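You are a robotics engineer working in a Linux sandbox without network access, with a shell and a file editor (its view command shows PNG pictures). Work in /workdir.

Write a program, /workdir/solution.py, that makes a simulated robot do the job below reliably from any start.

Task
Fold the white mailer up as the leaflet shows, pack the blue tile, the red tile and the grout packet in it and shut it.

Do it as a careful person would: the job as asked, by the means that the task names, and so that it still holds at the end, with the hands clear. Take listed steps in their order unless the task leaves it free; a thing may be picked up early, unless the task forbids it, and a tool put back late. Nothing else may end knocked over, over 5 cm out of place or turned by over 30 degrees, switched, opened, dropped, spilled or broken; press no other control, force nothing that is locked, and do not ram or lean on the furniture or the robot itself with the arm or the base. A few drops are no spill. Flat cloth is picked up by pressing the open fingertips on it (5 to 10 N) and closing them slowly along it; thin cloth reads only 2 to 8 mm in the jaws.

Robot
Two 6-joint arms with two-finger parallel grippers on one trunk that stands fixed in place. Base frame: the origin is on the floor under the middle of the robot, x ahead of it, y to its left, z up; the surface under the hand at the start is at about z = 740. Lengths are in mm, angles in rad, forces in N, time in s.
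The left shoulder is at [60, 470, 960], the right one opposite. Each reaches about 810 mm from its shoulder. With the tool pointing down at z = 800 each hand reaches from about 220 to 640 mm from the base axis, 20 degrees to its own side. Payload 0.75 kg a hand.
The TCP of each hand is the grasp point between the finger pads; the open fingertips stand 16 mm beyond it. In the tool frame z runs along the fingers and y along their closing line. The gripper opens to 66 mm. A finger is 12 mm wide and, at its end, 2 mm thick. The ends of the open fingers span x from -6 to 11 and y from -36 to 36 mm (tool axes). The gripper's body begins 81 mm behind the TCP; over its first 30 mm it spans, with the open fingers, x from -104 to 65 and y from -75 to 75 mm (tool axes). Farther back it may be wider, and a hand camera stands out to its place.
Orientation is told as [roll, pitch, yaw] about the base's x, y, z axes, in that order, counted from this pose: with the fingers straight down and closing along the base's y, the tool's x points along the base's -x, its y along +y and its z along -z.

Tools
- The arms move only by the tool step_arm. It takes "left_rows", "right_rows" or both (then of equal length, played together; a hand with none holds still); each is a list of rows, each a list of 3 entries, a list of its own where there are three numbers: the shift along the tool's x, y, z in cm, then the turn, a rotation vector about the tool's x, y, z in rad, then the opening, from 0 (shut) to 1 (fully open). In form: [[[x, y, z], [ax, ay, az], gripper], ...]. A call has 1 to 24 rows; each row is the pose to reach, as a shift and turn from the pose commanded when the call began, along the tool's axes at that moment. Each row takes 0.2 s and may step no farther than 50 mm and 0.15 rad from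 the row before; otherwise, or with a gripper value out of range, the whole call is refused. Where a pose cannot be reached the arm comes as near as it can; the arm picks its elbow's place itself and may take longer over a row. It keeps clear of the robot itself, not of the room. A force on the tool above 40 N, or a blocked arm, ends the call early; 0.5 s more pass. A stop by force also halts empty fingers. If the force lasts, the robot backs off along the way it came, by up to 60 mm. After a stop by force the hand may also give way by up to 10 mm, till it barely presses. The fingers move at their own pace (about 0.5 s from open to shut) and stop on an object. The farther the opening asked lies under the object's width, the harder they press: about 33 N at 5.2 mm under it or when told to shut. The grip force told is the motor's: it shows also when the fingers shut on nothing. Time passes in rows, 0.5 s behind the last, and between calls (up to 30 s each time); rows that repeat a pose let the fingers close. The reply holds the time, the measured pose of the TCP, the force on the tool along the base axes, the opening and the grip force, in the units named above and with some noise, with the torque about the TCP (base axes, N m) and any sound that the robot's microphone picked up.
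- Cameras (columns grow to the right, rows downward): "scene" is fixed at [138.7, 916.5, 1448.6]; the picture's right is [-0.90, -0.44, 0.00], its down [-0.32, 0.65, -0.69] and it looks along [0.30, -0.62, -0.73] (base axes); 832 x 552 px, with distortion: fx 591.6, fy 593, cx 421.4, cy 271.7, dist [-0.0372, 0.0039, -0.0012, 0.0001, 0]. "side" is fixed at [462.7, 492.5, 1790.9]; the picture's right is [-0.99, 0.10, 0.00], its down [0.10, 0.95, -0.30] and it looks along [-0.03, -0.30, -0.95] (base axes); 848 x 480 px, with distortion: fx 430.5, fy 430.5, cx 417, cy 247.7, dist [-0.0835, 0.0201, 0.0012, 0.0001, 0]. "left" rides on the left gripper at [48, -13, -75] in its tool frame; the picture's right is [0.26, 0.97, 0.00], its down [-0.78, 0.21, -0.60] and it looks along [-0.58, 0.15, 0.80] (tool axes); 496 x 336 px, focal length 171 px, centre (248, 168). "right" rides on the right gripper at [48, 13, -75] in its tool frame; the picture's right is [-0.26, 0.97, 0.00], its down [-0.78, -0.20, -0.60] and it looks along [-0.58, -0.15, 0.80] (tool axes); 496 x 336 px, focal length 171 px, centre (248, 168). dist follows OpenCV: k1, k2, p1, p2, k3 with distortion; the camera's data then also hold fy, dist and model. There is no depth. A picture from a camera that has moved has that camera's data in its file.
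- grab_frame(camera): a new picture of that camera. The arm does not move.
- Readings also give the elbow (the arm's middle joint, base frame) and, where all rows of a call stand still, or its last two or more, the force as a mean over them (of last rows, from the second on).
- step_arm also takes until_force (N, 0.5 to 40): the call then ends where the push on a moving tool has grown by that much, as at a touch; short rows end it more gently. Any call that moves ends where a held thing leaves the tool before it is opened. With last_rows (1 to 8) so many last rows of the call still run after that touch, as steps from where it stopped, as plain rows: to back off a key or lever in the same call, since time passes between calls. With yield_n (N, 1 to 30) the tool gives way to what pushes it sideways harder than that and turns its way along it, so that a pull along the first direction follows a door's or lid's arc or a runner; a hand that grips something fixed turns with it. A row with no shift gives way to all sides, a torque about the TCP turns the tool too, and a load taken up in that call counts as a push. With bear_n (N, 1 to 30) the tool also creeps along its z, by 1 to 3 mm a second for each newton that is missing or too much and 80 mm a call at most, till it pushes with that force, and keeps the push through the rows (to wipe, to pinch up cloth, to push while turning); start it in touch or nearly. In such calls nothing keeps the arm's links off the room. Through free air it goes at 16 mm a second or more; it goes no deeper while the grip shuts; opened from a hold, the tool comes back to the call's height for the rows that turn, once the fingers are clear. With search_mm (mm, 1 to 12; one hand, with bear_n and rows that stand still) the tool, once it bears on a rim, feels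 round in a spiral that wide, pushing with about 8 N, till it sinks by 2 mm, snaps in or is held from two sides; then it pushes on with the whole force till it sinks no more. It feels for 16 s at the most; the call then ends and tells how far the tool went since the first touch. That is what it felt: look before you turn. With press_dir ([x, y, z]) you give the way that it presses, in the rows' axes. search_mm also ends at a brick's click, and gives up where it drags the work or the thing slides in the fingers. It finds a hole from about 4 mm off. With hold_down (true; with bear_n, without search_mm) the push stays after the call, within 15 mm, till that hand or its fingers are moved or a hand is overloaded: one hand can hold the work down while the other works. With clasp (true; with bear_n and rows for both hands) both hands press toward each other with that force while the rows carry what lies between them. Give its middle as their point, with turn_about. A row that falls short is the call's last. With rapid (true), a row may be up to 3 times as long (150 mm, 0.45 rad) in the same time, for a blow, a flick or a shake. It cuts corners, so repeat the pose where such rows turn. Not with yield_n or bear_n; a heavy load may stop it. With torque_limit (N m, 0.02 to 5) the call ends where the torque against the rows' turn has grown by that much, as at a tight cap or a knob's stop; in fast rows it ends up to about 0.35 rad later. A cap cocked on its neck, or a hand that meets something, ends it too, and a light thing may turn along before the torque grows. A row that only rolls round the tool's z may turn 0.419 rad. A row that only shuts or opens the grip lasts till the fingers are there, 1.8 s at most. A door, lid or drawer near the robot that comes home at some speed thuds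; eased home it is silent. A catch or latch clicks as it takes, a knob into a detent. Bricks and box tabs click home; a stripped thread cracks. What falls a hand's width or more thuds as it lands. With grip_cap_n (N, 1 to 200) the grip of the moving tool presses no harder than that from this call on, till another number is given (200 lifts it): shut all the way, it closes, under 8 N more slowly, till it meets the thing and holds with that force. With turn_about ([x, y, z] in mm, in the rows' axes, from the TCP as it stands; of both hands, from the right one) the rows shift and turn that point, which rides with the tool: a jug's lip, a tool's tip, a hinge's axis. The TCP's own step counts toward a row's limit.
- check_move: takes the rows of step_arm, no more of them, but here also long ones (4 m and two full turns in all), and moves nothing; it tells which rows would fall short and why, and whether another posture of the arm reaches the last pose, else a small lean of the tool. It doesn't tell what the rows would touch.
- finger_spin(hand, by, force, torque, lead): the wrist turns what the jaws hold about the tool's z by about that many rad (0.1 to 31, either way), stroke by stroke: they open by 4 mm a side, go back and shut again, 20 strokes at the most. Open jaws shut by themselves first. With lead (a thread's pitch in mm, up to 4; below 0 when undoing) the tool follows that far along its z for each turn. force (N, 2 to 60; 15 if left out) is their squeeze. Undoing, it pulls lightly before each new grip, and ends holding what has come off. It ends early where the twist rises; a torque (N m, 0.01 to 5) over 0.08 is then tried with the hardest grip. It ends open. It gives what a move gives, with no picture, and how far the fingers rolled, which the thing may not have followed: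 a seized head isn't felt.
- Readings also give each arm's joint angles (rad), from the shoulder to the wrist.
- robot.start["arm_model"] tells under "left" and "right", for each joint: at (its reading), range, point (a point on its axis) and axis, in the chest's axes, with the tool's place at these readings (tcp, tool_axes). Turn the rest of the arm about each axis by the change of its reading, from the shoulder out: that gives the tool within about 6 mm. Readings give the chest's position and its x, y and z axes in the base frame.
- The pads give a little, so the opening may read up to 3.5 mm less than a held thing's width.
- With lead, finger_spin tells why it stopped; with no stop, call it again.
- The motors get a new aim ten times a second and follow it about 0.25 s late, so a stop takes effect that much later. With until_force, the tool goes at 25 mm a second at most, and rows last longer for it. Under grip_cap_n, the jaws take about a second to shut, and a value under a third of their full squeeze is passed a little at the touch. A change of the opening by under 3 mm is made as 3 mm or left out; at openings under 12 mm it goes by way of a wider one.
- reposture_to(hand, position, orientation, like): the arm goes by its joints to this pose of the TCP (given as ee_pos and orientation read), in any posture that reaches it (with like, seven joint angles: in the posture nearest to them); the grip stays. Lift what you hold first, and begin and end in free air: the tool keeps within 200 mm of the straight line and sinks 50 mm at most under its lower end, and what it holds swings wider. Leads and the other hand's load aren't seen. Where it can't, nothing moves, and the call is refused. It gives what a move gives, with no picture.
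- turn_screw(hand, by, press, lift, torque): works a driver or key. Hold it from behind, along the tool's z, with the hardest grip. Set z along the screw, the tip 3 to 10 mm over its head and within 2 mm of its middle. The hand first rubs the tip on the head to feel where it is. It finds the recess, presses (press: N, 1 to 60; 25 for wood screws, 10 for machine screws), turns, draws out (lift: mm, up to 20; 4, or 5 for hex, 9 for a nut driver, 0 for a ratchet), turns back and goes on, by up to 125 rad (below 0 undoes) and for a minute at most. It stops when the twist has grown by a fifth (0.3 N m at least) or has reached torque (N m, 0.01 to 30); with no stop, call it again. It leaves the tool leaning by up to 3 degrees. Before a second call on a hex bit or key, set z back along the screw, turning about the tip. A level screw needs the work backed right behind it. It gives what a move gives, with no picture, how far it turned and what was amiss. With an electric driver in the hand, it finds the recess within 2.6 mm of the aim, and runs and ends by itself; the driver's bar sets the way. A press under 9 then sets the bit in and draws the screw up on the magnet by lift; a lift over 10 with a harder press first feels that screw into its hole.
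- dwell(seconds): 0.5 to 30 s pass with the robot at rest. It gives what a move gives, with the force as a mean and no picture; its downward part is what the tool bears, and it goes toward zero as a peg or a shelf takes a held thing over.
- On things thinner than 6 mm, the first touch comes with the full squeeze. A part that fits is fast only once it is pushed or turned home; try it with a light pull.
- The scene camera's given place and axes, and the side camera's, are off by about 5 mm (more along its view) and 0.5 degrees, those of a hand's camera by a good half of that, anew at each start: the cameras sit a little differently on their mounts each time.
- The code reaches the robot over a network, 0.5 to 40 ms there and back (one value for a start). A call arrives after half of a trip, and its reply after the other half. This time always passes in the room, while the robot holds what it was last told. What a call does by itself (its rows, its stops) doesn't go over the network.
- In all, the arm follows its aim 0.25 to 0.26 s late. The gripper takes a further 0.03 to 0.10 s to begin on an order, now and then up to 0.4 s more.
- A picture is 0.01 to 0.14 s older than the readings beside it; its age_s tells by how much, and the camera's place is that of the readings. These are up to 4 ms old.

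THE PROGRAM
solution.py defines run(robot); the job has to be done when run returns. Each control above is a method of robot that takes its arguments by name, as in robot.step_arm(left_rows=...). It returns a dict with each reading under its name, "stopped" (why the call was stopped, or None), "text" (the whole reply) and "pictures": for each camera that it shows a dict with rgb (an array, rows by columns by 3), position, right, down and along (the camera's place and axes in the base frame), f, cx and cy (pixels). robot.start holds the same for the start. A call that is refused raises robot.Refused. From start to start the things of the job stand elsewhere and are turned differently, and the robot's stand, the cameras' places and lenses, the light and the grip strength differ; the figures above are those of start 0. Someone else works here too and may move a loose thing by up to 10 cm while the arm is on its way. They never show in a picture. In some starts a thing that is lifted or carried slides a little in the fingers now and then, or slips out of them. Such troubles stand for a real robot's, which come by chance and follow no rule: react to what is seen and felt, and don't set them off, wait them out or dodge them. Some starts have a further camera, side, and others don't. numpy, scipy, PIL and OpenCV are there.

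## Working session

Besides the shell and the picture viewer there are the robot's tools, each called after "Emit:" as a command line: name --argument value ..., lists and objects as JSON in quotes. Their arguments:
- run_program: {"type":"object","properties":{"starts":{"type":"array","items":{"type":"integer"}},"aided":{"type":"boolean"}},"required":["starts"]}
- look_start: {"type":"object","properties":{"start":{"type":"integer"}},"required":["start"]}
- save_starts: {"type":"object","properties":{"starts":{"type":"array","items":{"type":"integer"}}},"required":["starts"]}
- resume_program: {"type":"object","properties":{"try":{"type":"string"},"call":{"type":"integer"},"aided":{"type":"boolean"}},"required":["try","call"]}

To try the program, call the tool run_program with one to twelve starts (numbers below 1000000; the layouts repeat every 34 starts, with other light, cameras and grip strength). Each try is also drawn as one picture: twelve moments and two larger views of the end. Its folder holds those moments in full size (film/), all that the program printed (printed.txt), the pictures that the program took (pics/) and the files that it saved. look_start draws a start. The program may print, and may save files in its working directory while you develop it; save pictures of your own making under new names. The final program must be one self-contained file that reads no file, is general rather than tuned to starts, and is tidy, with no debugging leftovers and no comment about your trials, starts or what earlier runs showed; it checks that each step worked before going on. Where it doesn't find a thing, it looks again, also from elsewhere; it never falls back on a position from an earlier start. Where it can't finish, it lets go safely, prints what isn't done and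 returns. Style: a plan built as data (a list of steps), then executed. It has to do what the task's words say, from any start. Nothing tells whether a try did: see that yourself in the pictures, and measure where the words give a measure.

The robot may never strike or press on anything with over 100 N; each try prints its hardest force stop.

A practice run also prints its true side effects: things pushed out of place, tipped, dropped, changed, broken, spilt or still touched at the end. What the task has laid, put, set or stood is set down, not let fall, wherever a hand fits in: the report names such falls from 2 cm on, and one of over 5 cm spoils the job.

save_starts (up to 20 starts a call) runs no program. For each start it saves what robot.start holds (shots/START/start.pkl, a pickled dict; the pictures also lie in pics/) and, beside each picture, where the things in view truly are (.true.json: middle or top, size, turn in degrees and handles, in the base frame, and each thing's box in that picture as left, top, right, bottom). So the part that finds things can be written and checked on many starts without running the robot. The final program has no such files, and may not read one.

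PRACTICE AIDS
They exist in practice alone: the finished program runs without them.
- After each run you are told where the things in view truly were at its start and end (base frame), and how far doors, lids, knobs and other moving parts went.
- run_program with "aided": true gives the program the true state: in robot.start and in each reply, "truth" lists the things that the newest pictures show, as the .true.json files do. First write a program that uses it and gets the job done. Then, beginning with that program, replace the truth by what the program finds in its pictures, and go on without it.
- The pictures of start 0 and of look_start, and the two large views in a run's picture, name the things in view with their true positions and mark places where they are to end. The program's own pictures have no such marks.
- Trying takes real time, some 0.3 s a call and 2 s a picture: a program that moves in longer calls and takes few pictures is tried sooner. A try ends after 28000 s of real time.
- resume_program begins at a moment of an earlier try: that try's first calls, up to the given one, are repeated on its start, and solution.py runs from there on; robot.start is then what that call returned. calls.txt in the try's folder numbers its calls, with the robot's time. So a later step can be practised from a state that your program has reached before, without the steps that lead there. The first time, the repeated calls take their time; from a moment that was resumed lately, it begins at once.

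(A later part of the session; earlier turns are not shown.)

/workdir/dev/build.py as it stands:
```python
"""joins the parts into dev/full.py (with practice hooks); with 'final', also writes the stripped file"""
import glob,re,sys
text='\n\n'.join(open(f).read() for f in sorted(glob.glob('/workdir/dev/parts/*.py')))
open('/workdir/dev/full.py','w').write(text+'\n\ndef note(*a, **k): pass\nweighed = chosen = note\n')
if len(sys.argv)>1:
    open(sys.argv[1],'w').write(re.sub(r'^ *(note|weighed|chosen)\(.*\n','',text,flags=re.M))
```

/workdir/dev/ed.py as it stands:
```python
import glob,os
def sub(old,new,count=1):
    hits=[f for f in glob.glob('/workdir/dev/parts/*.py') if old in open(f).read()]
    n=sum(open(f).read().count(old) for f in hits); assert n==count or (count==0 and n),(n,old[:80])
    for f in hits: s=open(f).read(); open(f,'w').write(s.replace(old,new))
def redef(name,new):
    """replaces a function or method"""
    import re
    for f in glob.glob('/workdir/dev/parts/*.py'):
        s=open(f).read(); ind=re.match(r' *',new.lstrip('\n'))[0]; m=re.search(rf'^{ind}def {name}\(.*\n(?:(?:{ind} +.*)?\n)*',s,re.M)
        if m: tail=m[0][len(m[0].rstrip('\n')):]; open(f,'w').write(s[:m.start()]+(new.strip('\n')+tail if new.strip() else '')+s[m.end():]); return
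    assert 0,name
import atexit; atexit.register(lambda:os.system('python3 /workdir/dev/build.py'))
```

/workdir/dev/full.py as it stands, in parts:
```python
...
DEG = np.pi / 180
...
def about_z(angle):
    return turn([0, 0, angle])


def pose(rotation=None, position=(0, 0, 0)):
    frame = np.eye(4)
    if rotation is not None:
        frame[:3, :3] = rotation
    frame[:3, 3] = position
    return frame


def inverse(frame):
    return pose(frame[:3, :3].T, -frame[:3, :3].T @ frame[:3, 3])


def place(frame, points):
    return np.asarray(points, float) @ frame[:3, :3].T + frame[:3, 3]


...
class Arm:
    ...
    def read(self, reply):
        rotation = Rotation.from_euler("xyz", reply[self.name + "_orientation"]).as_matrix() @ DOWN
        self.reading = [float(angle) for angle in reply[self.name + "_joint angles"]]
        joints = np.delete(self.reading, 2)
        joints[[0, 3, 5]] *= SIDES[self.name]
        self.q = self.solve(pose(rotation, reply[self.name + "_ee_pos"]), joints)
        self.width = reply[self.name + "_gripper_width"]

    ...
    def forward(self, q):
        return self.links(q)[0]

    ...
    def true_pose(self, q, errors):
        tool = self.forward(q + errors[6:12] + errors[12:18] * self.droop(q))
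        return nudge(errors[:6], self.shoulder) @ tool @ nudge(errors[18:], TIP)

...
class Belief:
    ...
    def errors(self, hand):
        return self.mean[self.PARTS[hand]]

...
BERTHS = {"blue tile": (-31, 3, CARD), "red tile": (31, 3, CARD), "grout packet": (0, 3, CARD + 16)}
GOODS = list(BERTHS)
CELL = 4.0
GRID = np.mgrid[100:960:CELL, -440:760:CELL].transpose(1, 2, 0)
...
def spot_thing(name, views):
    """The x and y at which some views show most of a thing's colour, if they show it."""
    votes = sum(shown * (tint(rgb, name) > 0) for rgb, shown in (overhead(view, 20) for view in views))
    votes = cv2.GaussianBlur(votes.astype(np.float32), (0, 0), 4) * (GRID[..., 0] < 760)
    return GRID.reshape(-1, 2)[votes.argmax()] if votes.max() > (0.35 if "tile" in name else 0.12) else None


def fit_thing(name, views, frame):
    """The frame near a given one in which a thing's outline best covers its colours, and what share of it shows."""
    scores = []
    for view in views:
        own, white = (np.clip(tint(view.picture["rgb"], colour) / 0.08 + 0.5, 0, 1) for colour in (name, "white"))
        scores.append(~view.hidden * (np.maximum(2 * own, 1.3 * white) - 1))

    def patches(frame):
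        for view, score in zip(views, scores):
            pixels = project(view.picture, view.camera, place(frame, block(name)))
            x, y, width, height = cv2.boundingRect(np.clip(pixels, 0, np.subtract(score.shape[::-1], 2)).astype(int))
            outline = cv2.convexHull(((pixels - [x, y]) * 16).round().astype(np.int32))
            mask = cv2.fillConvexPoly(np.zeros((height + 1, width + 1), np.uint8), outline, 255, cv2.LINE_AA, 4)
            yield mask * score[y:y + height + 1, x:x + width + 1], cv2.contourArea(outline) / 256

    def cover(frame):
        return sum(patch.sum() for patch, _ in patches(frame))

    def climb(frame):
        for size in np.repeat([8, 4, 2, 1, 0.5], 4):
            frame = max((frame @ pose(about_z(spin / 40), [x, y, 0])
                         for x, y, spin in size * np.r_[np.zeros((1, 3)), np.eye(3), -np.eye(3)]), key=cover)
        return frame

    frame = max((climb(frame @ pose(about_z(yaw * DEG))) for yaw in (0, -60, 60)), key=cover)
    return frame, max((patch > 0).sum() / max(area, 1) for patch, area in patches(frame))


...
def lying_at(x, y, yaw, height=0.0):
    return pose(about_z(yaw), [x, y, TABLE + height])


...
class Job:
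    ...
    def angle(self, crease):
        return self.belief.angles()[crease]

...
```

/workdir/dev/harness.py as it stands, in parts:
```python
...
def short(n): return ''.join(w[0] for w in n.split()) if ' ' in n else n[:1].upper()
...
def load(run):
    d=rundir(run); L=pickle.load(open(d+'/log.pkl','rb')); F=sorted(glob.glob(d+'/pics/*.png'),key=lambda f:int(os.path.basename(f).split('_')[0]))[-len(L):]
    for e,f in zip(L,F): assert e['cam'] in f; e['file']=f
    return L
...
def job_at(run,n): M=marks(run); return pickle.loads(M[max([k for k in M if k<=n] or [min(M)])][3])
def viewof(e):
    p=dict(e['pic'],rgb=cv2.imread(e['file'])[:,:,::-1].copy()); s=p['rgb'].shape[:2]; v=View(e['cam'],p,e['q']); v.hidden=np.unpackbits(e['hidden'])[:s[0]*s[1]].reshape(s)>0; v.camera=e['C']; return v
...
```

```bash
cd /workdir; for r in 068_start3 068_start18 066_start26; do echo "== $r"; grep -E "rolled|squeezed|seated|click|astride|PRINT" runs/$r/log.txt | sed -E 's/  +/ /g; s/\[ /[/g; s/ \| *$//' | cut -c1-150 | head -24; done; for r in 048 051; do echo "== $r"; grep -iE "roll|squeez|seat|click" runs/${r}_start5/log.txt | cut -c1-220 | head -8; done
```

```text
== 068_start3
259 rolled L [-87 2 30] miss [0.1 -1.9 -1.9] g 19.0 F [-3 -5 6] | lo=90 lr=102 lfe=90 li=61
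261 squeezed L [-92 2 30] miss [-0.9 -2. -6.3] g 6.1 F [0 -1 10] | lr=73 li=107
 > 263 heard: click, click
264 seated 2 L [-93 1 23] miss [0.7 1. 0.1] g 6.2 F [3 6 14] | rbe=106 lr=88 li=92
334 astride L [84 28 55] miss [-0.9 -0. -0.1] g 66.0 F [-6 -6 3] | ro=83 y=259
336 rolled L [88 26 31] miss [-0.7 -0.5 -2.2] g 18.2 F [6 6 -4] | ro=89 rr=101 ri=64
338 squeezed L [94 29 31] miss [-0.8 -3. -6.6] g 5.3 F [-7 -6 10] | L=-42 rr=73 ri=107 x=356 y=261 tilt=6
 > 340 heard: click, click
341 seated 2 L [91 25 19] miss [3.2 4.5 5.3] g 6.2 F [5 4 13] | rr=88 ri=92 tilt=0
539 PRINT Could not press the lid shut: stopped in row 3 (left hand): the force on the tool passed its limit at 45 N (the readings are from after the 
== 068_start18
222 PRINT Could not stand the walls up and roll in the left side: out of reach @send:922 < play:897 < move:928 < swing_flap:1415 < stand_front_wall:14
292 rolled L [-88 0 29] miss [0.7 -0.3 -0.5] g 20.1 F [-2 -4 3] | lfe=90 lo=89 lr=92 li=72
294 squeezed L [-93 1 29] miss [-0.7 -0.9 -4.4] g 6.3 F [-1 -3 16] | rfe=96 lr=73 li=107
 > 296 heard: click, click
297 seated 2 L [-93 -1 18] miss [0.4 2.2 3.2] g 6.0 F [2 6 10] | lr=88 li=92 x=346
366 astride L [86 27 58] miss [-0.4 0.2 -0.7] g 65.7 F [-7 -6 3] | ri=17 rr=86 ro=84
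368 rolled L [87 27 29] miss [0.2 -0.8 -0.9] g 20.4 F [6 6 -5] | ri=62 rr=101 ro=89
370 squeezed L [93 29 29] miss [0.4 -2.5 -4.4] g 5.4 F [-8 -6 11] | ri=103 rr=78 x=348 y=292 tilt=6
 > 372 heard: click, click
373 seated 2 L [89 24 16] miss [4. 4.4 5.7] g 6.0 F [5 5 10] | ri=93 rr=88 L=-42 y=295 tilt=0
491 PRINT Could not fold the wings in: the right hand has no room to work @roomiest:1138 < approach:1145 < fold_right_wing:2145
== 066_start26
339 rolled L [-86 0 28] miss [-1.7 -0.4 0.3] g 20.4 F [-1 -5 3] | lfe=90 lo=90 lr=102 lbe=90 li=62
341 squeezed L [-92 1 28] miss [-1.6 -0.9 -4.2] g 6.2 F [0 -2 15] | lr=73 li=108
344 seated 0 L [-92 -2 18] miss [0.3 2.6 3.1] g 6.2 F [2 6 10] | lr=85 li=96
349 squeezed L [-92 1 26] miss [-1.7 -0.8 -1.3] g 6.2 F [2 5 3] | lr=78 li=102
352 seated 0 L [-92 -2 16] miss [0.5 2.7 2.9] g 6.0 F [2 6 9] | lr=87 li=93
357 squeezed L [-92 2 26] miss [-1.5 -1.8 -2.1] g 6.2 F [2 6 3] | lr=81 li=100
360 seated 0 L [-92 -1 16] miss [0.5 2.5 3.3] g 6.0 F [2 6 9] | lr=88 li=93
 > 382 heard: click, click
428 astride L [82 28 68] miss [-0.7 -0.1 0.1] g 65.6 F [-5 -6 3] | rr=74 ri=9 y=285
430 rolled L [87 26 29] miss [0.6 -0.1 -0.2] g 20.4 F [5 7 -4] | rr=101 ri=62 x=341
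432 squeezed L [94 29 29] miss [-0.3 -3.2 -4.3] g 5.6 F [-7 -7 12] | rr=77 ri=104 x=343 tilt=7
 > 434 heard: click, click
435 seated 2 L [87 23 14] miss [6.5 6. 7.9] g 6.0 F [-1 2 10] | rr=88 B=88 ri=92 y=289 tilt=0
580 PRINT Could not fold the wings in: it did not come out as it should @
== 048
199 rolled at [-87.2   1.4  29.3] miss [-0.1 -1.6 -0.9] g 20.3 F [-4 -6  3] | T 389 226 741 -93 t0 F=91 B=91 rfe=98 rbe=109 lo=90 lr=102 li=61 lfe=90 lbe=90
201 squeezed at [-92.7   1.9  29.1] miss [-0.6 -1.8 -4.9] g 6.2 F [3 6 2] | T 389 225 741 -93 t0 F=91 B=91 rfe=98 rbe=110 lo=90 lr=72 li=109 lfe=90 lbe=90
  > 203 heard: click, click
204 seated at [-93.    0.1  18.8] miss [0.3 1.9 3.3] g 6.2 F [ 3  5 12] | T 389 225 741 -93 t0 F=91 B=91 rfe=98 rbe=110 lo=90 lr=88 li=93 lfe=90 lbe=90
206 MARK lroll t=383 real 33
268 rolled at [118.7  14.   62. ] miss [-31.3  -6.3 -33.5] g 23.8 F [ 0 -8 27] | T 396 199 804 -90 t42 F=88 B=88 L=-41 ro=81 rr=15 ri=104 rfe=89 rbe=89 lr=87 li=93
270 squeezed at [98.3 12.9 32.7] miss [-5.  -4.9 -8.5] g 0.8 F [-6 -5  9] | T 413 312 741 -94 t0 F=88 B=88 L=-38 rr=14 ri=71 rw=1 rfe=87 rbe=76 lr=87 li=93
  File " squeeze:356 < roll_right_side:457 < main:9 Failure('the right side is not rolled in')
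== 051
272 rolled at [87.  26.7 30.4] miss [ 0.3 -0.9 -1.9] g 20.7 F [4 6 0] | T 392 229 741 -93 t0 F=89 B=90 L=-42 ro=89 rr=101 ri=62 rfe=90 rbe=90 li=93 lbe=90
  > 273 heard: click, click
274 squeezed at [93.2 29.6 28.7] miss [ 0.1 -3.5 -4.5] g 6.2 F [-9 -8  9] | T 394 231 753 -93 t7 F=89 B=89 L=-42 ro=90 rr=88 ri=92 rfe=90 rbe=90 li=93 lbe=90
277 seated False at [88.3 22.9 12.2] miss [4.9 6.7 9.5] g 6.2 F [ 3  2 10] | T 392 234 741 -94 t0 F=89 B=89 L=-42 ro=90 rr=89 ri=92 rfe=90 rbe=90 li=93 lbe=90
282 MARK rroll t=475 real 119
```

```bash
cd /workdir/dev; cat sheet.py; python3 sheet.py 68:32 262 270 3 1.2
```

```text
# sheet.py RUN:START FIRSTCALL LASTCALL [cols] [scale] [o = overlay] [cams]
from harness import *
a=sys.argv[1:]+['']*5; sc=float(a[4] or .7); ims=[]
for e in load(a[0]):
    if int(a[1])<=e['n']<=int(a[2]) and (not a[6] or e['cam'] in a[6]):
        im=overlay(e) if a[5]=='o' else cv2.imread(e['file'])
        if e['q'] is None and not os.environ.get('WHOLE'):
            x,y=np.clip(project(e['pic'],e['C'],e['mean'][:3]+[50,-30,30])-[186,126],0,np.array(im.shape[1::-1])-[372,252]).astype(int); im=im[y:y+252,x:x+372]
        im=cv2.resize(im,(int(496*sc),int(336*sc)),interpolation=cv2.INTER_AREA if sc<1 else cv2.INTER_CUBIC)
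        cv2.putText(im,f"{e['n']} {e['cam']} {e['tag']}",(4,16),0,.5,(0,255,255),2); ims.append(im)
tile(ims[-24:],int(a[3] or 4))
```

```bash
cd /workdir/dev; cat > ang.py <<'E'
# ang.py RUN:START CALL0 CALL1 names : true angles at each picture
from harness import *
a=sys.argv[1:]; last=None
for e in load(a[0]):
    if int(a[1])<=e['n']<=int(a[2]):
        A={short(k):v for k,v in e['angles'].items()}; m=e['th']['white mailer']
        s=' '.join(f'{k}={A[k]:.1f}' for k in a[3].split(',') if k in A)+' tilt %.0f'%m['tilt']
        if s!=last: print(e['n'],e['tag'][:9],s)
        last=s
E
K=F,B,lo,lr,li,lfe,lbe,rfe,rbe; for x in "68:5 255 264" "68:32 259 268" "68:21 252 261" "68:3 255 264" "68:18 288 297" "66:26 335 344"; do echo "== $x"; python3 ang.py $x $K; done
```

```text
== 68:5 255 264
255 look F=91.1 B=91.6 lo=34.4 lr=0.7 li=9.6 rfe=96.8 rbe=104.6 tilt 0
259 rolled F=91.2 B=91.2 lo=89.5 lr=74.9 li=89.3 lfe=89.6 lbe=89.6 rfe=97.3 rbe=104.9 tilt 0
261 squeezed F=91.2 B=91.2 lo=89.9 lr=68.0 li=112.1 lfe=89.6 lbe=89.6 rfe=97.6 rbe=106.4 tilt 0
264 seated 0 F=91.2 B=91.2 lo=90.1 lr=70.2 li=110.0 lfe=89.7 lbe=89.7 rfe=97.2 rbe=106.2 tilt 0
== 68:32 259 268
259 look F=91.8 B=90.9 lo=38.0 lr=0.9 li=9.8 rfe=101.0 rbe=104.5 tilt 0
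263 rolled F=91.2 B=91.2 lo=89.3 lr=71.8 li=96.9 lfe=89.5 lbe=89.5 rfe=101.9 rbe=105.1 tilt 0
265 squeezed F=91.2 B=91.2 lo=90.1 lr=60.7 li=119.2 lfe=89.7 lbe=89.7 rfe=100.7 rbe=110.5 tilt 0
268 seated 0 F=91.2 B=91.2 lo=90.3 lr=66.5 li=113.5 lfe=89.8 lbe=89.8 rfe=99.2 rbe=110.2 tilt 0
== 68:21 252 261
252 look F=91.8 B=91.1 lo=34.7 lr=0.6 li=9.6 rfe=93.4 rbe=104.8 tilt 0
256 rolled F=91.2 B=91.2 lo=89.2 lr=76.4 li=87.0 lfe=89.5 lbe=89.5 rfe=95.1 rbe=105.8 tilt 0
258 squeezed F=91.2 B=91.2 lo=89.9 lr=70.0 li=110.1 lfe=89.6 lbe=89.6 rfe=95.2 rbe=106.2 tilt 0
261 seated 0 F=91.2 B=91.2 lo=89.9 lr=71.2 li=109.0 lfe=89.6 lbe=89.6 rfe=95.0 rbe=106.3 tilt 0
== 68:3 255 264
255 look F=91.5 B=90.6 lo=40.0 lr=0.3 li=8.9 rfe=96.4 rbe=105.7 tilt 0
259 rolled F=91.1 B=91.1 lo=90.3 lr=102.3 li=61.2 lfe=90.0 lbe=90.0 rfe=96.9 rbe=106.0 tilt 0
261 squeezed F=90.8 B=91.1 lo=89.8 lr=72.9 li=107.3 lfe=89.6 lbe=89.6 rfe=97.0 rbe=105.9 tilt 0
264 seated 2 F=90.9 B=91.1 lo=90.3 lr=88.1 li=92.2 lfe=89.8 lbe=89.8 rfe=96.8 rbe=106.2 tilt 0
== 68:18 288 297
288 look F=90.9 B=91.2 lo=38.0 lr=0.7 li=9.3 rfe=95.6 rbe=102.4 tilt 0
292 rolled F=90.7 B=91.1 lo=89.3 lr=92.3 li=71.7 lfe=89.5 lbe=89.5 rfe=96.1 rbe=102.8 tilt 0
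294 squeezed F=90.4 B=91.1 lo=89.8 lr=73.4 li=106.8 lfe=89.6 lbe=89.6 rfe=96.3 rbe=103.5 tilt 0
297 seated 2 F=90.5 B=91.1 lo=90.3 lr=88.0 li=92.4 lfe=89.9 lbe=89.9 rfe=95.9 rbe=103.7 tilt 0
== 66:26 335 344
335 look F=88.6 B=91.7 lo=39.9 lr=0.7 li=9.7 lfe=85.3 rfe=96.3 rbe=101.8 tilt 0
339 rolled F=88.8 B=91.1 lo=90.1 lr=101.9 li=61.7 lfe=89.7 lbe=89.7 rfe=96.3 rbe=101.9 tilt 0
341 squeezed F=88.3 B=91.2 lo=89.8 lr=72.6 li=107.6 lfe=89.6 lbe=89.6 rfe=96.3 rbe=102.0 tilt 0
344 seated 0 F=88.6 B=91.1 lo=90.2 lr=84.7 li=95.7 lfe=89.8 lbe=89.8 rfe=95.7 rbe=102.0 tilt 0
```

View /workdir/view/sheet.png

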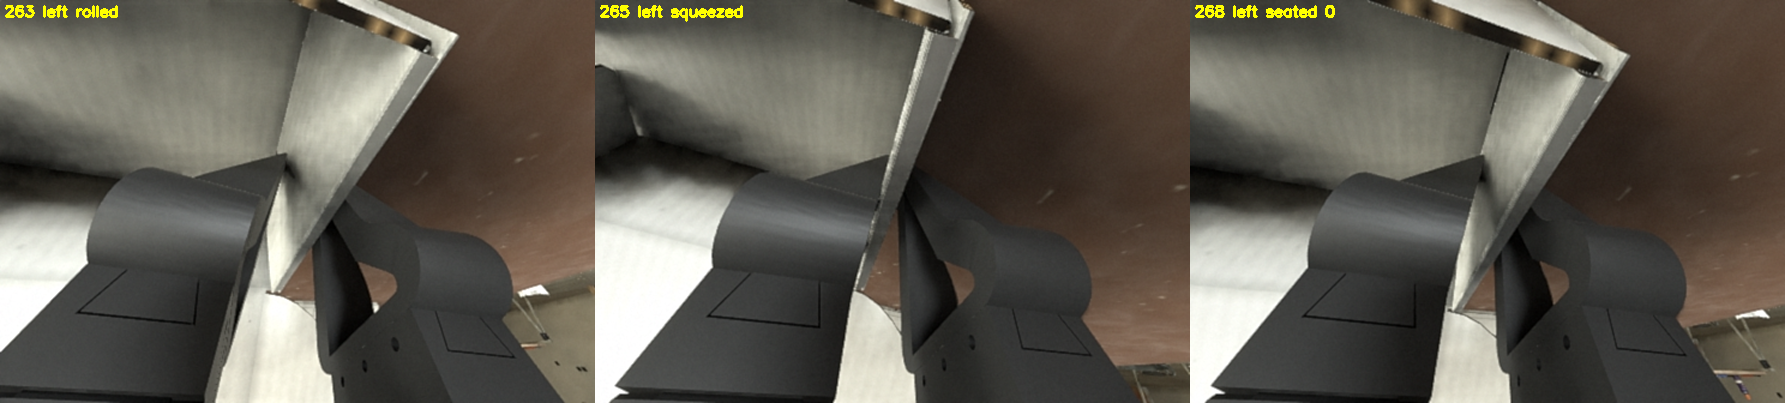

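```bash
cd /workdir; S=3 N=34 ./last 68 | cut -c1-200; S=26 N=22 ./last 67 | head -14
```

```text
20:57
== 068_start3
461 gripped L [259 18 3] miss [0.2 1.3 2.3] g 44.2 F [-2 0 4]
467 look lsi 654/781 ri~174/180
468 held 0.92 [1.5 -0.1] grou 356 259 830 -5 | err -3 -1 -2 yaw -1 tilt 1
470 down L [-3 3 21] miss [3.4 -0.2 0.2] g 44.2 F [2 1 4]
473 sight 0.98 grou 357 263 758 -4 | err -4 -0 -0 yaw -0 tilt 0
473 MARK pack grout packet t=742 real 1046
476 look l 168/175
483 look rsi 611/746 L:-15 lw:93 ri~173/180 d~4,-0 | B=91 L=-18 lw=91 x=349 yaw=-92
483 MARK fold_left_wing t=759 real 1068
485 look r 161/183 ri~173/180
489 part R [111 52 154] miss [-0.6 -0.7 -2.4] g 1.0 F [14 -3 3] | rw=56 x=351
491 folded R [76 40 156] miss [-3.1 -4. 0.1] g 29.8 F [19 -4 2] | rw=91
494 look rsi 341/419 rw:93 ri~174/180
494 MARK fold_right_wing t=776 real 1104
496 lowered R [76 -23 105] miss [-2.5 -1.7 2.1] g 29.8 F [2 1 3] | rw=93 L=34 x=348 yaw=-89
500 look rsi 675/751 L:33 rw:87 ri~174/180 | rw=87
500 MARK lower_wings t=783 real 1123
504 look r 151/170 | B=89
513 look lrsi 729/849 L:42 T:88 lw:93 rw:88 ri~174/179 lw~93/88 | L=42 lw=88 T=88
513 MARK fold_tuck t=806 real 1169
516 look l 92/96 ri~174/179 lw~93/88 | y=263
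 > 518 stopped in row 1 (left hand): the held thing left the tool; the commanded pose is now the measured one
524 taken L [0 -22 130] miss [-0.4 1.1 0.6] g 54.7 F [1 0 5] | x=351
525 tuck (118, 45) L [1 -18 122] miss [-0.5 1.8 -0.4] g 41.2 F [6 4 0] | L=48 T=114
526 tuck (118, 60) L [1 -29 101] miss [-1.2 1.3 -1.1] g 41.4 F [1 -1 5] | rw=88 L=60
527 tuck (108, 68) L [1 -34 88] miss [-0.9 0.4 -1.1] g 45.7 F [1 1 5] | B=91 L=67 T=107
533 look lrsi 614/684 L:66 T:107 lw:93 rw:92 lw~93/89 | T=104
533 MARK tuck_in t=833 real 1220
535 look l 48/50 lw~93/89
536 down L [0 -32 78] miss [0.1 -8.9 -11.7] g 0.0 F [-4 0 31] | B=85 L=89 T=89
 > 537 stopped in row 3 (left hand): the force on the tool passed its limit at 45 N (the readings are from after the stop); the commanded pose is now the mea
539 PRINT Could not press the lid shut: stopped in row 3 (left hand): the force on the tool passed its limit at 45 N (the readings are from after the stop); the commanded
548 look lrsi 919/1047 L:90 T:99 rw:92 lw:84 L~90/83 lw~84/89 | x=349
551 END F=89 B=91 L=90 T=99 ro=90 rr=86 ri=88 rw=92 rfe=87 rbe=84 lo=88 lr=89 li=92 lw=84 lfe=93 lbe=92
20:57
== 067_start26
583 lowered R [75 -24 104] miss [-1.4 -1.6 2. ] g 30.4 F [0 0 2] | rfe=90 L=32 lw=92 y=281
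587 look rsi 670/745 L:33 rw:89 | F=89 rw=87
587 MARK lower_wings t=855 real 58
591 look r 137/166
600 look lrsi 705/836 L:43 T:87 lw:96 rw:88 ri~184/180 lw~96/88 | L=42 T=87 lw=88 x=349
600 MARK fold_tuck t=878 real 108
603 look l 90/91 ri~184/180 lw~96/88
 > 606 stopped in row 1 (left hand): the held thing left the tool; the commanded pose is now the measured one
611 taken L [-2 -23 128] miss [1.8 0.3 1.7] g 54.2 F [0 1 4] | L=44 x=352 yaw=-91
612 tuck (118, 45) L [0 -18 120] miss [-0.3 0.7 0.4] g 42.4 F [5 5 0] | L=48 T=115
613 tuck (118, 60) L [0 -27 100] miss [0.3 -0.4 -0.6] g 39.6 F [0 -1 6] | L=60 rw=88 T=119
614 tuck (108, 68) L [0 -34 87] miss [0.1 -0.3 -0.7] g 47.2 F [0 0 4] | L=68 T=107
```

```bash
cd /workdir; S=20 N=400 ./last 68 | awk '/MARK crease_wall back/{f=1} f{print} /MARK stand_back/{exit}'; echo; S=18 N=400 ./last 68 | awk '/MARK crease_left_side/{f=1} f{print} /MARK stand_front/{exit}' | cut -c1-220
```

```text
203 MARK crease_wall back 70 t=335 real 476
203 MARK pin_blank t=335 real 476
205 look l 86/86
210 felt 738.74 740.93 nipped 739.24 741.11 L [-204 0 0] miss [0.6 -0.5 -0.4] g 60.2 F [-1 -3 8]
212 tipped L [-200 1 18] miss [2.2 -0.7 -0.6] g 58.1 F [-6 -10 16] | li=29
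214 look l 61/61 li:9 | li=8
216 look l 145/155
220 under L [-184 0 55] miss [1.3 -0.1 0.3] g 39.9 F [-3 6 -7] | ro=4 lo=7 lr=4 li=14 tilt=4
222 grip L [-192 0 41] miss [-2.8 -0.3 -0.2] g 1.0 F [5 -5 3] | ro=2 lr=9 li=22
230 look lrsi 1239/1274 lo:48 li:5 | ro=0 lo=47 lr=1 li=9 y=263 tilt=0
230 MARK crease_left_side t=370 real 544
230 MARK pin_blank t=370 real 544
233 look l 96/97
235 most L [-35 -29 58] miss [-0.3 4. 1.1] g 66.1 F [-4 -9 2] | F=90 lfe=86 lo=41
240 look lr 179/237 F:90 lfe~88/84 lo~42/26 | lfe=84 lo=26 x=360
242 look r 130/194 lfe~90/85 lo~43/26
245 pressed R [78 8 83] miss [-1.1 -2.7 1.1] g 59.1 F [7 -2 14] | rfe=76 F=91 lo=5 x=358 y=265
249 look lr 169/285 F:91 lfe~91/85 lo~43/5
249 MARK stand_front_wall t=400 real 596
252 look l 133/162 lo~42/5
257 most L [-94 27 47] miss [0.4 -0.4 0.4] g 0.7 F [-1 2 5] | lfe=86 B=90 lbe=89
261 in R [68 11 66] miss [-3.2 -2.7 0.4] g 59.8 F [16 -6 29] | rfe=94 lfe=84 rbe=103 lo=15
267 look lrsi 631/727 F:92 B:90 lfe~89/84 lo~40/15 | lbe=83
267 MARK stand_back_wall t=425 real 640

216 MARK crease_left_side t=337 real 493
216 MARK pin_blank t=337 real 493
219 look l 116/118
 > 220 left hand out of reach, approached as far as the arm can: row 5 (row 5: the arm would meet the robot's body; short by 7.0 mm and 0.0 rad)
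222 PRINT Could not stand the walls up and roll in the left side: out of reach @send:922 < play:897 < move:928 < swing_flap:1415 < stand_front_wall:1494
231 look lrsi 1422/1461 F:22 B:23 L:-1 T:-1 ro:0 ri:-0 rw:-0 rfe:73 rbe:75 lo:47 li:5 lw:0 lfe:74 lbe:75 | x=341
233 look r 252/258 li~10/19
236 pinned R [222 0 3] miss [0. -0.1 -1.8] g 66.0 F [1 -1 20]
236 MARK pin_blank t=377 real 549
238 look l 115/118
240 most L [-55 -28 59] miss [-0.1 3. 1. ] g 66.0 F [-2 -9 2] | F=89 lfe=85 lo=40 x=344 yaw=-96
245 look lr 290/317 F:92 | F=92 lfe=89 lo=38 y=286
245 route [342.6 284.7 -96.3] to [345. 285. -94.]
246 slid L [-52 -59 56] miss [-0.2 -0.8 -0.3] g 1.5 F [0 0 1] | y=288
249 look lsi 711/734
251 look r 168/195 | yaw=-94
254 pressed R [77 5 82] miss [-0.4 -0.9 1.1] g 59.1 F [-4 1 12] | rfe=77
258 look lr 264/296 F:92 rfe~73/77
258 MARK stand_front_wall t=401 real 596
```

```bash
cd /workdir/dev; python3 sheet.py 68:20 233 249 3 1.0 - left; S=26 N=9 ../last 67
```

```text
21:04
== 067_start26
620 MARK tuck_in t=904 real 157
622 look l 44/44 T~108/104 lw~96/88
623 down L [-1 -41 68] miss [1. -0.2 -1.5] g 0.0 F [1 2 5] | L=90 T=90
625 pressed L [-2 -42 66] miss [1.8 0.5 1. ] g 0.0 F [0 3 20]
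630 look lrsi 528/567 L:89 T:90 lw:96 rw:88 lw~96/88
630 MARK press_lid t=917 real 174
637 pushed R [465 78 6] miss [-1.4 -2. -0.1] g 66.0 F [6 -7 3]
638 MARK push_board_back t=936 real 188
639 END F=91 B=92 L=89 T=90 ro=89 rr=92 ri=94 rw=88 rfe=90 rbe=86 lo=90 lr=88 li=92 lw=96 lfe=90 lbe=94
```

View /workdir/view/sheet.png

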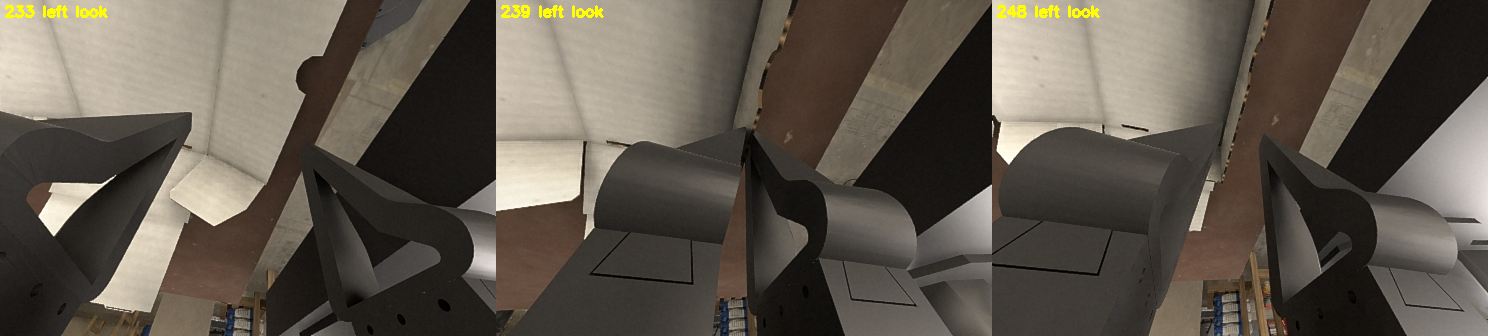

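```bash
cd /workdir/dev; cat > rel.py <<'E'
# rel.py RUN:START CALL0 CALL1 : true places of the goods in the mailer's frame
from harness import *
a=sys.argv[1:]; last=None
for e in load(a[0]):
    if int(a[1])<=e['n']<=int(a[2]):
        m=e['th']['white mailer']; B=inverse(lying_at(*m['centre'][:2],m['yaw']*DEG))
        v=np.array([[*place(B,e['th'][g]['centre']),(e['th'][g]['yaw']-m['yaw'])%180-90] for g in GOODS])
        if last is None or np.abs(v-last).max()>3: print(e['n'],e['tag'][:9],' '.join(str(x.round().astype(int)) for x in v),'tilt %.0f'%m['tilt']); last=v
E
python3 rel.py 68:3 350 550 | sed -E 's/  +/ /g' | tail -22; S=3 N=400 G="held|down|sight|gripp" ../last 68 | tail -22
```

```text
351 find_thin [347 207 17 -19] [426 176 17 -19] [506 145 18 -24] tilt 0
366 slid_by [260 22 53 -85] [426 176 17 -19] [506 145 18 -24] tilt 0
371 set_down [259 20 8 -85] [426 176 17 -19] [506 145 18 -24] tilt 0
384 look [-29 2 96 1] [426 176 17 -19] [506 145 18 -24] tilt 0
392 set_down [-28 -10 10 0] [426 176 17 -19] [506 145 18 -24] tilt 0
408 slid_by [-28 -10 10 0] [258 22 55 -85] [506 145 18 -24] tilt 0
413 set_down [-28 -10 10 0] [259 21 8 -85] [506 145 18 -24] tilt 0
426 look [-28 -10 10 0] [32 3 99 0] [506 145 18 -24] tilt 0
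434 set_down [-31 -10 10 1] [32 2 10 1] [506 145 18 -24] tilt 0
450 slid_by [-31 -10 10 1] [32 2 10 1] [261 21 56 -85] tilt 0
455 set_down [-31 -10 10 1] [32 2 10 1] [260 21 9 -85] tilt 0
465 look [-31 -10 10 1] [32 2 10 1] [ 2 3 101 1] tilt 0
473 set_down [-31 -10 10 1] [32 2 10 1] [-1 5 27 1] tilt 0
402 gripped R [426 175 14] miss [-0.8 0.3 0.1] g 49.4 F [3 -4 5]
408 held 0.89 [0.2 0. ] red 350 3 788 89 | err -5 -0 1 yaw -1 tilt 1
410 down R [258 20 4] miss [1.8 -0.1 -2. ] g 49.4 F [3 -2 6]
413 sight 0.95 red 351 2 740 -90 | err -3 -0 0 yaw -0 tilt 0
417 sight 0.91 red 350 3 740 -90 | err -4 1 0 yaw -0 tilt 0
419 gripped L [258 19 3] miss [-0.6 0.8 1. ] g 49.4 F [-3 -2 5]
429 held 0.89 [-0.5 0. ] red 351 230 830 -5 | err -5 -0 -0 yaw 0 tilt 1
431 down L [30 2 5] miss [0.8 1.4 -1.1] g 49.4 F [-2 -3 8]
434 sight 0.86 red 351 230 742 -4 | err -4 0 -0 yaw -0 tilt 0
439 sight 0.86 grou 452 -255 749 -29 | err -4 0 0 yaw -0 tilt 0
442 sight 0.99 grou 453 -256 749 -29 | err -3 -1 0 yaw -0 tilt 0
444 gripped R [507 142 14] miss [-1.2 1.1 -0.1] g 44.2 F [-2 1 3]
450 held 0.88 [0. 0.] grou 350 -0 787 90 | err -4 -0 0 yaw -0 tilt 0
452 down R [259 19 4] miss [-0. 0.6 -1.6] g 44.2 F [6 -3 5]
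455 sight 1.01 grou 350 0 740 90 | err -4 -1 0 yaw 0 tilt 0
459 sight 1.01 grou 349 0 740 90 | err -5 -1 0 yaw 0 tilt 0
461 gripped L [259 18 3] miss [0.2 1.3 2.3] g 44.2 F [-2 0 4]
468 held 0.92 [1.5 -0.1] grou 356 259 830 -5 | err -3 -1 -2 yaw -1 tilt 1
470 down L [-3 3 21] miss [3.4 -0.2 0.2] g 44.2 F [2 1 4]
473 sight 0.98 grou 357 263 758 -4 | err -4 -0 -0 yaw -0 tilt 0
 > 518 stopped in row 1 (left hand): the held thing left the tool; the commanded pose is now the measured one
536 down L [0 -32 78] miss [0.1 -8.9 -11.7] g 0.0 F [-4 0 31] | B=85 L=89 T=89
```

```bash
cd /workdir/dev; awk '$1>=372 && $1<=393' ../runs/068_start3/log.txt | cut -c1-150; grep -h held ../runs/068_start18/log.txt ../runs/066_start26/log.txt| cut -c1-100;  python3 sheet.py 68:3 384 392 3 1.0 - left
```

```text
375 sight 1.01 blue 349 2 740 -91 | err -4 -0 0 yaw -1 tilt 0
377 gripped L [258  17   5] miss [-0.   2.1 -1.4] g 49.4 F [0 0 6] | 
386 look lsi 640/783  ri~173/180 | 
387 held 0.87 [12.  1.] blue 369 291 829 -3 | err 8 -0 2 yaw 1 tilt 1
389 down L [-29 -10   6] miss [-1.6  0.8 -2.3] g 49.4 F [-2 -2 15] | 
392 sight 0.99 blue 344 291 742 -5 | err -4 -0 -0 yaw -0 tilt 0
392 MARK pack blue tile t=620 real 936
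397 held 0.91 [-1.5 -0.5] blue 352 322 829 -5 | err -1 -2 -1 yaw -0 tilt 1
418 held 0.92 [ 1.2 -0.5] red  294 60 785 -150 | err -1 -1 -2 yaw -0 tilt 0
439 held 0.80 [-0.8 -0.4] red  349 260 832 -6 | err -1 -2 1 yaw -1 tilt 0
459 held 0.92 [ 1.  -0.5] grou 297 61 786 90 | err 1 -0 -3 yaw 0 tilt 0
476 held 0.89 [ 0.5 -0. ] grou 352 292 830 -6 | err -0 -2 -0 yaw -1 tilt 0
473 held 0.94 [0.5 0. ] blue 295 4 786 90 | err 6 5 0 yaw 0 tilt 1
493 held 0.96 [-6. -1.] blue 350 314 832 -3 | err 1 3 0 yaw -0 tilt 0
512 held 0.87 [0.5 0. ] red  295 0 785 90 | err 6 5 1 yaw -0 tilt 0
533 held 0.89 [-2. -0.] red  352 252 833 -4 | err 7 4 -1 yaw 0 tilt 1
555 held 0.94 [-1.  -1.5] grou 356 280 831 -3 | err 5 2 -3 yaw 0 tilt 1
```

View /workdir/view/sheet.png

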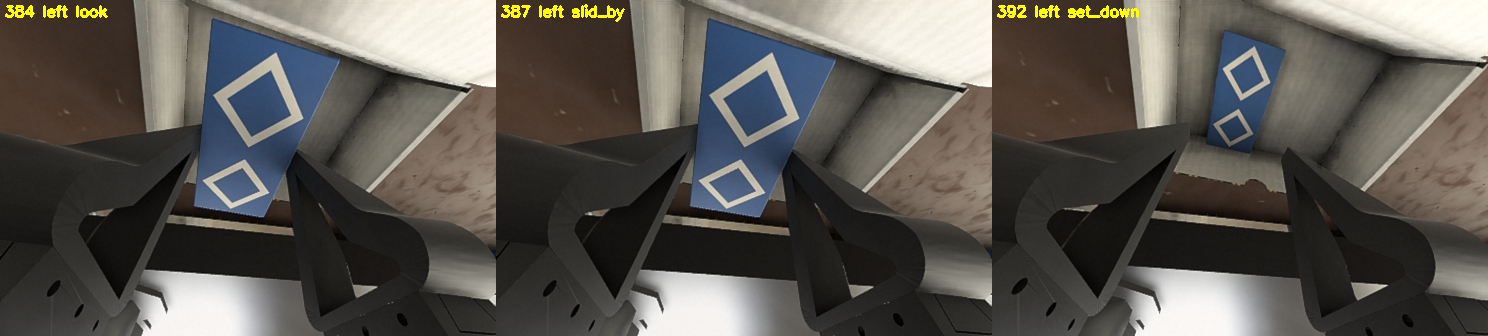

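```bash
cd /workdir/dev; cat dry.py; cat redo.py; cat > v_fit.py <<'E'
# errors of fit_thing on logged single views
from harness import *
for run in sys.argv[1:]:
    L=load(run); E={}
    for e in L:
        if e['tag'] in('slid_by','set_down','pick_up') :
            v=viewof(e); off=np.r_[e['mean'][:2]-e['th']['white mailer']['centre'][:2],0]
            g=min(GOODS,key=lambda g:np.linalg.norm(place(e['C'],[0,0,90])-e['th'][g]['centre'])); t=e['th'][g]
            T=pose(about_z(t['yaw']*DEG),np.array([*t['centre'][:2],t['foot_top_z'][0]+(e['tag']=='slid_by')])+off)
            f,s=fit_thing(g,[v],T@pose(None,[3,1,0])); d=inverse(T)@f
            E.setdefault(e['tag'],[]).append('%s %.0f,%.0f %.2f'%(g[0],*d[:2,3],s))
    for k in E: print(run,k[:4],' | '.join(E[k]))
E
python3 v_fit.py 68:3 68:18 66:26
```

```text
"""kinematic stand-in for the robot, blind: catches reach and code errors.  dry.py START [x y yaw]"""
from harness import *
import harness
class Mock:
    class Refused(Exception): pass
    def __init__(s,n):
        s.start,s.th=start(n); s.r=dict(s.start,text='',stopped=None); s.C={}; s.A={h:Arm(h,s.start) for h in SIDES}; s.q={h:s.A[h].q for h in SIDES}
    def put(s,h,M,near=None):
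        s.q[h]=s.A[h].solve(M,s.q[h] if near is None else near); j=s.q[h].copy(); j[[0,3,5]]*=SIDES[h]; s.r[h+'_joint angles']=np.insert(j,2,0)
        s.C[h]=M; s.r[h+'_ee_pos']=list(M[:3,3]); s.r[h+'_orientation']=list(Rotation.from_matrix(M[:3,:3]@DOWN).as_euler('xyz'))
    def reposture_to(s,hand,position,orientation,**k): s.put(hand,pose(Rotation.from_euler('xyz',orientation).as_matrix()@DOWN,position)); return dict(s.r)
    def step_arm(s,**k):
        for h in ('left','right'):
            if h+'_rows' in k:
                C=s.C[h]
                for a in k[h+'_rows']: s.put(h,C@pose(turn(a[1]),np.array(a[0])*10))
                s.r[h+'_gripper_width']=max(a[2]*66,5.5); n=len(k[h+'_rows'])
        s.r['time_s']+=.5+.2*n; return dict(s.r)
    def grab_frame(s,camera): return s.start
def blind(n,where=None):
    """replaces all seeing by the layout's truth"""
    m=Mock(n); L=pickle.load(open('/workdir/dev/layouts.pkl','rb'))[n]; t=m.th['white mailer']
    def find_blank(job):
        job.belief.expect_at(*t['centre'][:2],t['yaw']*DEG,1); job.true={k:f for k,f in L['F'].items() if k!='board'}; job.work_place=where
    def sight(job,name,views): job.things[name]=job.true[name] if name not in job.things else job.things[name]; return True
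    down=full.set_down
    def set_down(job,hand,name,way,goal,drop): job.true[name]=goal(); return down(job,hand,name,way,goal,drop)
    shove=full.push_board
    def push_board(job,hand,goal):
        M=goal@inverse(job.things['board']); say('!shove',M[:2,3].round()); shove(job,hand,goal)
        if hand=='left':
            for k in GOODS: job.things[k]=job.true[k]=M@job.true[k]
    full.push_board=push_board
    full.find_blank,full.sight,full.set_down=find_blank,sight,set_down
    full.paleness=lambda v:L['leaf'][25:,:300]*1.
    full.seat_camera=lambda m,*a:m; full.check_grip=full.slid_by=lambda *a:0; Belief.fit=lambda *a,**k:1.; Belief.search=lambda b,*a:b.mean; Belief.observe=lambda *a:True
    full.slope_of=lambda job,name,f=full.slope_of:f(job,name); Rig.view=lambda *a,**k:type('V',(),{'picture':0,'name':'scene','camera':np.eye(4)})
    return m
def one(a):
    os.makedirs(d:=f'/tmp/dry{os.getpid()}',exist_ok=True); os.chdir(d); t=time.time()
    m=blind(*a); session(m,pics=0,fails=0,stop=os.environ.get('STOP','?')); out=[]; L=open('log.txt').read().split('\n')
    for k,l in enumerate(L):
        if 'chose' in l: out.append(next((x.split()[2] for x in L[k:] if 'MARK' in x),'?')+'~'+l.split()[2])
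        if 'PRINT' in l or 'File' in l or '!' in l: out.append(l.split(' ',1)[1][:230])
    os.system(f'cp log.txt /tmp/dry.txt; rm -r {d}')
    return f"{a[0]} t={m.r['time_s']:.0f} ({time.time()-t:.0f}s) "+' '.join(out)
if __name__=='__main__':
    from multiprocessing import Pool
    N=eval(sys.argv[1]); N=[N] if isinstance(N,int) else N
    P=[(x,y,a*DEG) for x,y,a in product(*map(eval,sys.argv[2:5]))] if len(sys.argv)>2 else [None]
    with Pool(2,maxtasksperchild=1) as p:
        for l in p.imap(one,list(product(N,P))): print(l,flush=True)
"""goes on blind from a mark of a run: redo.py RUN:START CALL"""
from dry import *
def diagnose():
    travel=Rig.travel
    def told(self,hand,target,opening=None,points=np.zeros((0,3)),rest=0,then=()):
        try: return travel(self,hand,target,opening,points,rest,then)
        except Failure:
            arm=self.arms[hand]; o=arm.opening if opening is None else opening; Bi=inverse(self.belief.base()); P=np.r_[points,self.cloud(OTHER[hand])]; goal=self.posture(hand,[target,*then])[0]
            def tell(tag,q):
                g=[self.gap(hand,q,o,p[None]) for p in P[::2]]; p=P[::2][np.argmin(g)]; T=arm.true_pose(q,self.belief.errors(hand))
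                print(tag,q,'tip',place(Bi@T,TIP).round(),'gap %.0f none %.0f'%(min(g),self.gap(hand,q,o,P[:0])),'box',place(Bi,p).round(),'tool',place(inverse(T),p).round())
            tell('from',arm.aim)
            if goal is not None:
                tell('to',goal[0])
                for rows in list(self.routes(hand,target,goal[0]))[::3]: k=np.argmin([self.gap(hand,q,o,P) for q in rows]); tell(f' {k}/{len(rows)}',rows[k])
            raise
    Rig.travel=told
if __name__=='__main__':
    d=rundir(sys.argv[1]); n=int(d.rsplit('start',1)[1]); M=marks(sys.argv[1]); k=max(k for k in M if k<=int(sys.argv[2])); name,ij,t,blob,th=M[k]; job=pickle.loads(blob); job.true=dict(job.things); print(k,name)
    m=blind(n%34); m.A=copy.deepcopy(job.rig.arms); diagnose()
    for h,a in job.rig.arms.items(): m.put(h,a.forward(a.q),a.q); m.C[h]=a.command
    m.r['time_s']=t; m.start=dict(m.r); os.makedirs('/tmp/dry',exist_ok=True); os.chdir('/tmp/dry')
    def resumed(robot): job.rig.robot=harness.H; return job,ij
    harness.resumed=resumed; session(m,pics=0,fails=int(os.environ.get('FAILS',0)),choices=1,stop=os.environ.get('STOP','?')); os.system('grep -E "chose|MARK|PRINT|File|END" log.txt | tail -%s | cut -c1-200'%os.environ.get('N',6))
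68:3 pick b 1,-1 1.02 | b -1,-0 1.01 | r 0,-1 0.93 | r -2,0 0.91 | g -0,-2 0.99 | g -1,-0 1.01
68:3 slid b -1,-1 0.95 | b -13,-2 0.88 | r -2,-0 0.89 | r 0,-1 0.88 | g -2,-0 0.87 | g 0,2 0.90
68:3 set_ b -1,0 1.03 | b 0,-1 0.99 | r -1,1 0.95 | r 0,-2 0.85 | g -1,0 1.01 | g -0,3 0.98
68:18 pick b -1,-1 0.94 | r -2,-3 0.91 | r 2,3 0.84 | g -2,-2 0.99 | g -1,-0 0.98
68:18 slid b 16,2 0.80 | r 1,2 0.88 | r 0,-0 0.80 | g -2,1 0.87 | g -1,1 0.87
68:18 set_ b -0,1 0.95 | r 1,2 0.94 | r 0,-1 0.83 | g -1,1 1.00 | g 1,2 0.93
66:26 pick b 1,1 1.02 | b -2,-2 1.03 | r 2,2 0.93 | r 0,-2 0.92 | g 2,1 1.00
66:26 slid b 0,0 0.94 | b 5,2 0.96 | r 2,-1 0.86 | r -0,1 0.87 | g 0,0 0.90
66:26 set_ b 0,-0 1.00 | b -2,1 1.00 | r 1,-0 0.94 | r 1,1 0.81 | g 1,0 1.00
```

```bash
cd /workdir/dev; python3 - <<'E'
from ed import *
sub("np.maximum(2 * own, 1.3 * white) - 1))","np.maximum(2 * own, 0.7 * white) - 1))")
sub("max((patch > 0).sum() / max(area, 1) for","max(((patch > 0).sum() + (np.abs(patch + 76) < 20).sum() / 2) / max(area, 1)\n                      for")
E
python3 v_fit.py 68:3 68:18 66:26
```

```text
68:3 pick b 1,-1 0.91 | b -2,0 0.90 | r 0,-1 0.86 | r -2,0 0.86 | g -0,-2 0.67 | g -1,0 0.69
68:3 slid b -1,-1 0.84 | b 0,-1 0.85 | r -2,-0 0.83 | r 0,-1 0.81 | g -2,0 0.61 | g -0,1 0.63
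68:3 set_ b -1,0 0.91 | b 0,-1 0.88 | r -1,1 0.89 | r 0,-2 0.83 | g -1,0 0.70 | g -0,3 0.67
68:18 pick b -1,-2 0.85 | r -2,-3 0.85 | r 2,3 0.85 | g -2,-2 0.67 | g -1,0 0.69
68:18 slid b 0,2 0.79 | r 1,2 0.81 | r 0,-0 0.78 | g -2,1 0.60 | g -1,1 0.63
68:18 set_ b -0,1 0.86 | r 1,2 0.88 | r 0,-1 0.84 | g -1,1 0.68 | g 1,2 0.66
66:26 pick b 1,1 0.90 | b -2,-2 0.90 | r 2,2 0.86 | r 0,-2 0.86 | g 3,1 0.68
66:26 slid b 0,0 0.84 | b 0,-0 0.86 | r 1,-1 0.80 | r -0,1 0.81 | g 0,-0 0.62
66:26 set_ b 1,-0 0.90 | b -1,0 0.88 | r 1,-0 0.88 | r 1,1 0.79 | g 0,0 0.65
```

```bash
cd /workdir/dev; python3 - <<'E'
from ed import *
sub("max(((patch > 0).sum() + (np.abs(patch + 76) < 20).sum() / 2) / max(area, 1)\n                      for patch, area in patches(frame))",
    "max((patch > 0).sum() / max(area, 1) for patch, area in patches(frame)) / COLOURED[name]")
sub('GOODS = list(BERTHS)\n','COLOURED = {"blue tile": 0.8, "red tile": 0.8, "grout packet": 0.35}\nGOODS = list(BERTHS)\n')
sub('votes.max() > (0.35 if "tile" in name else 0.12)','votes.max() > 0.4 * COLOURED[name]')
E
python3 v_fit.py 68:18 | cut -c1-120; python3 - <<'E'
from harness import *
L=open('/workdir/runs/068_start18/calls.txt').read().split('\n'); print([l[:150] for l in L[217:222]])
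job=job_at('68:18',216); e=[e for e in load('68:18') if e['n']==219][0]; job.belief.mean=e['after']; print(e['after'][:6],job.angle('front'),e['q'])
arm=job.rig.arms['left']; T=arm.true_pose(e['q'],job.belief.errors('left')); print(T.round(2), arm.forward(e['q']).round(2),arm.shoulder)
E
```

```text
68:18 pick b -1,-2 0.97 | r -2,-3 0.99 | r 2,3 1.05 | g -2,-2 1.01 | g -1,0 1.14
68:18 slid b 0,2 0.90 | r 1,2 0.93 | r 0,-0 0.97 | g -2,1 0.93 | g -1,1 1.14
68:18 set_ b -0,1 0.96 | r 1,2 1.03 | r 0,-1 1.04 | g -1,1 1.03 | g 1,2 1.12
['218 347.0 s step_arm', '219 347.0 s grab_frame', '220 348.6 s step_arm', '221 349.3 s reposture_to', '222 350.0 s reposture_to']
[337.8 283.1 740.    0.    0.   -1.7] 21.886799627945752 [-0.6 -0.1  2.6  0.1  0.5 -2.1]
[[ -0.1  -1.    0.1 246.5]
 [ -1.    0.1  -0.  348.5]
 [ -0.   -0.1  -1.  813.9]
 [  0.    0.    0.    1. ]] [[ -0.2  -1.    0.1 247.5]
 [ -1.    0.2   0.  349.4]
 [ -0.   -0.1  -1.  814.5]
 [  0.    0.    0.    1. ]] [ 60. 470. 960.]
```

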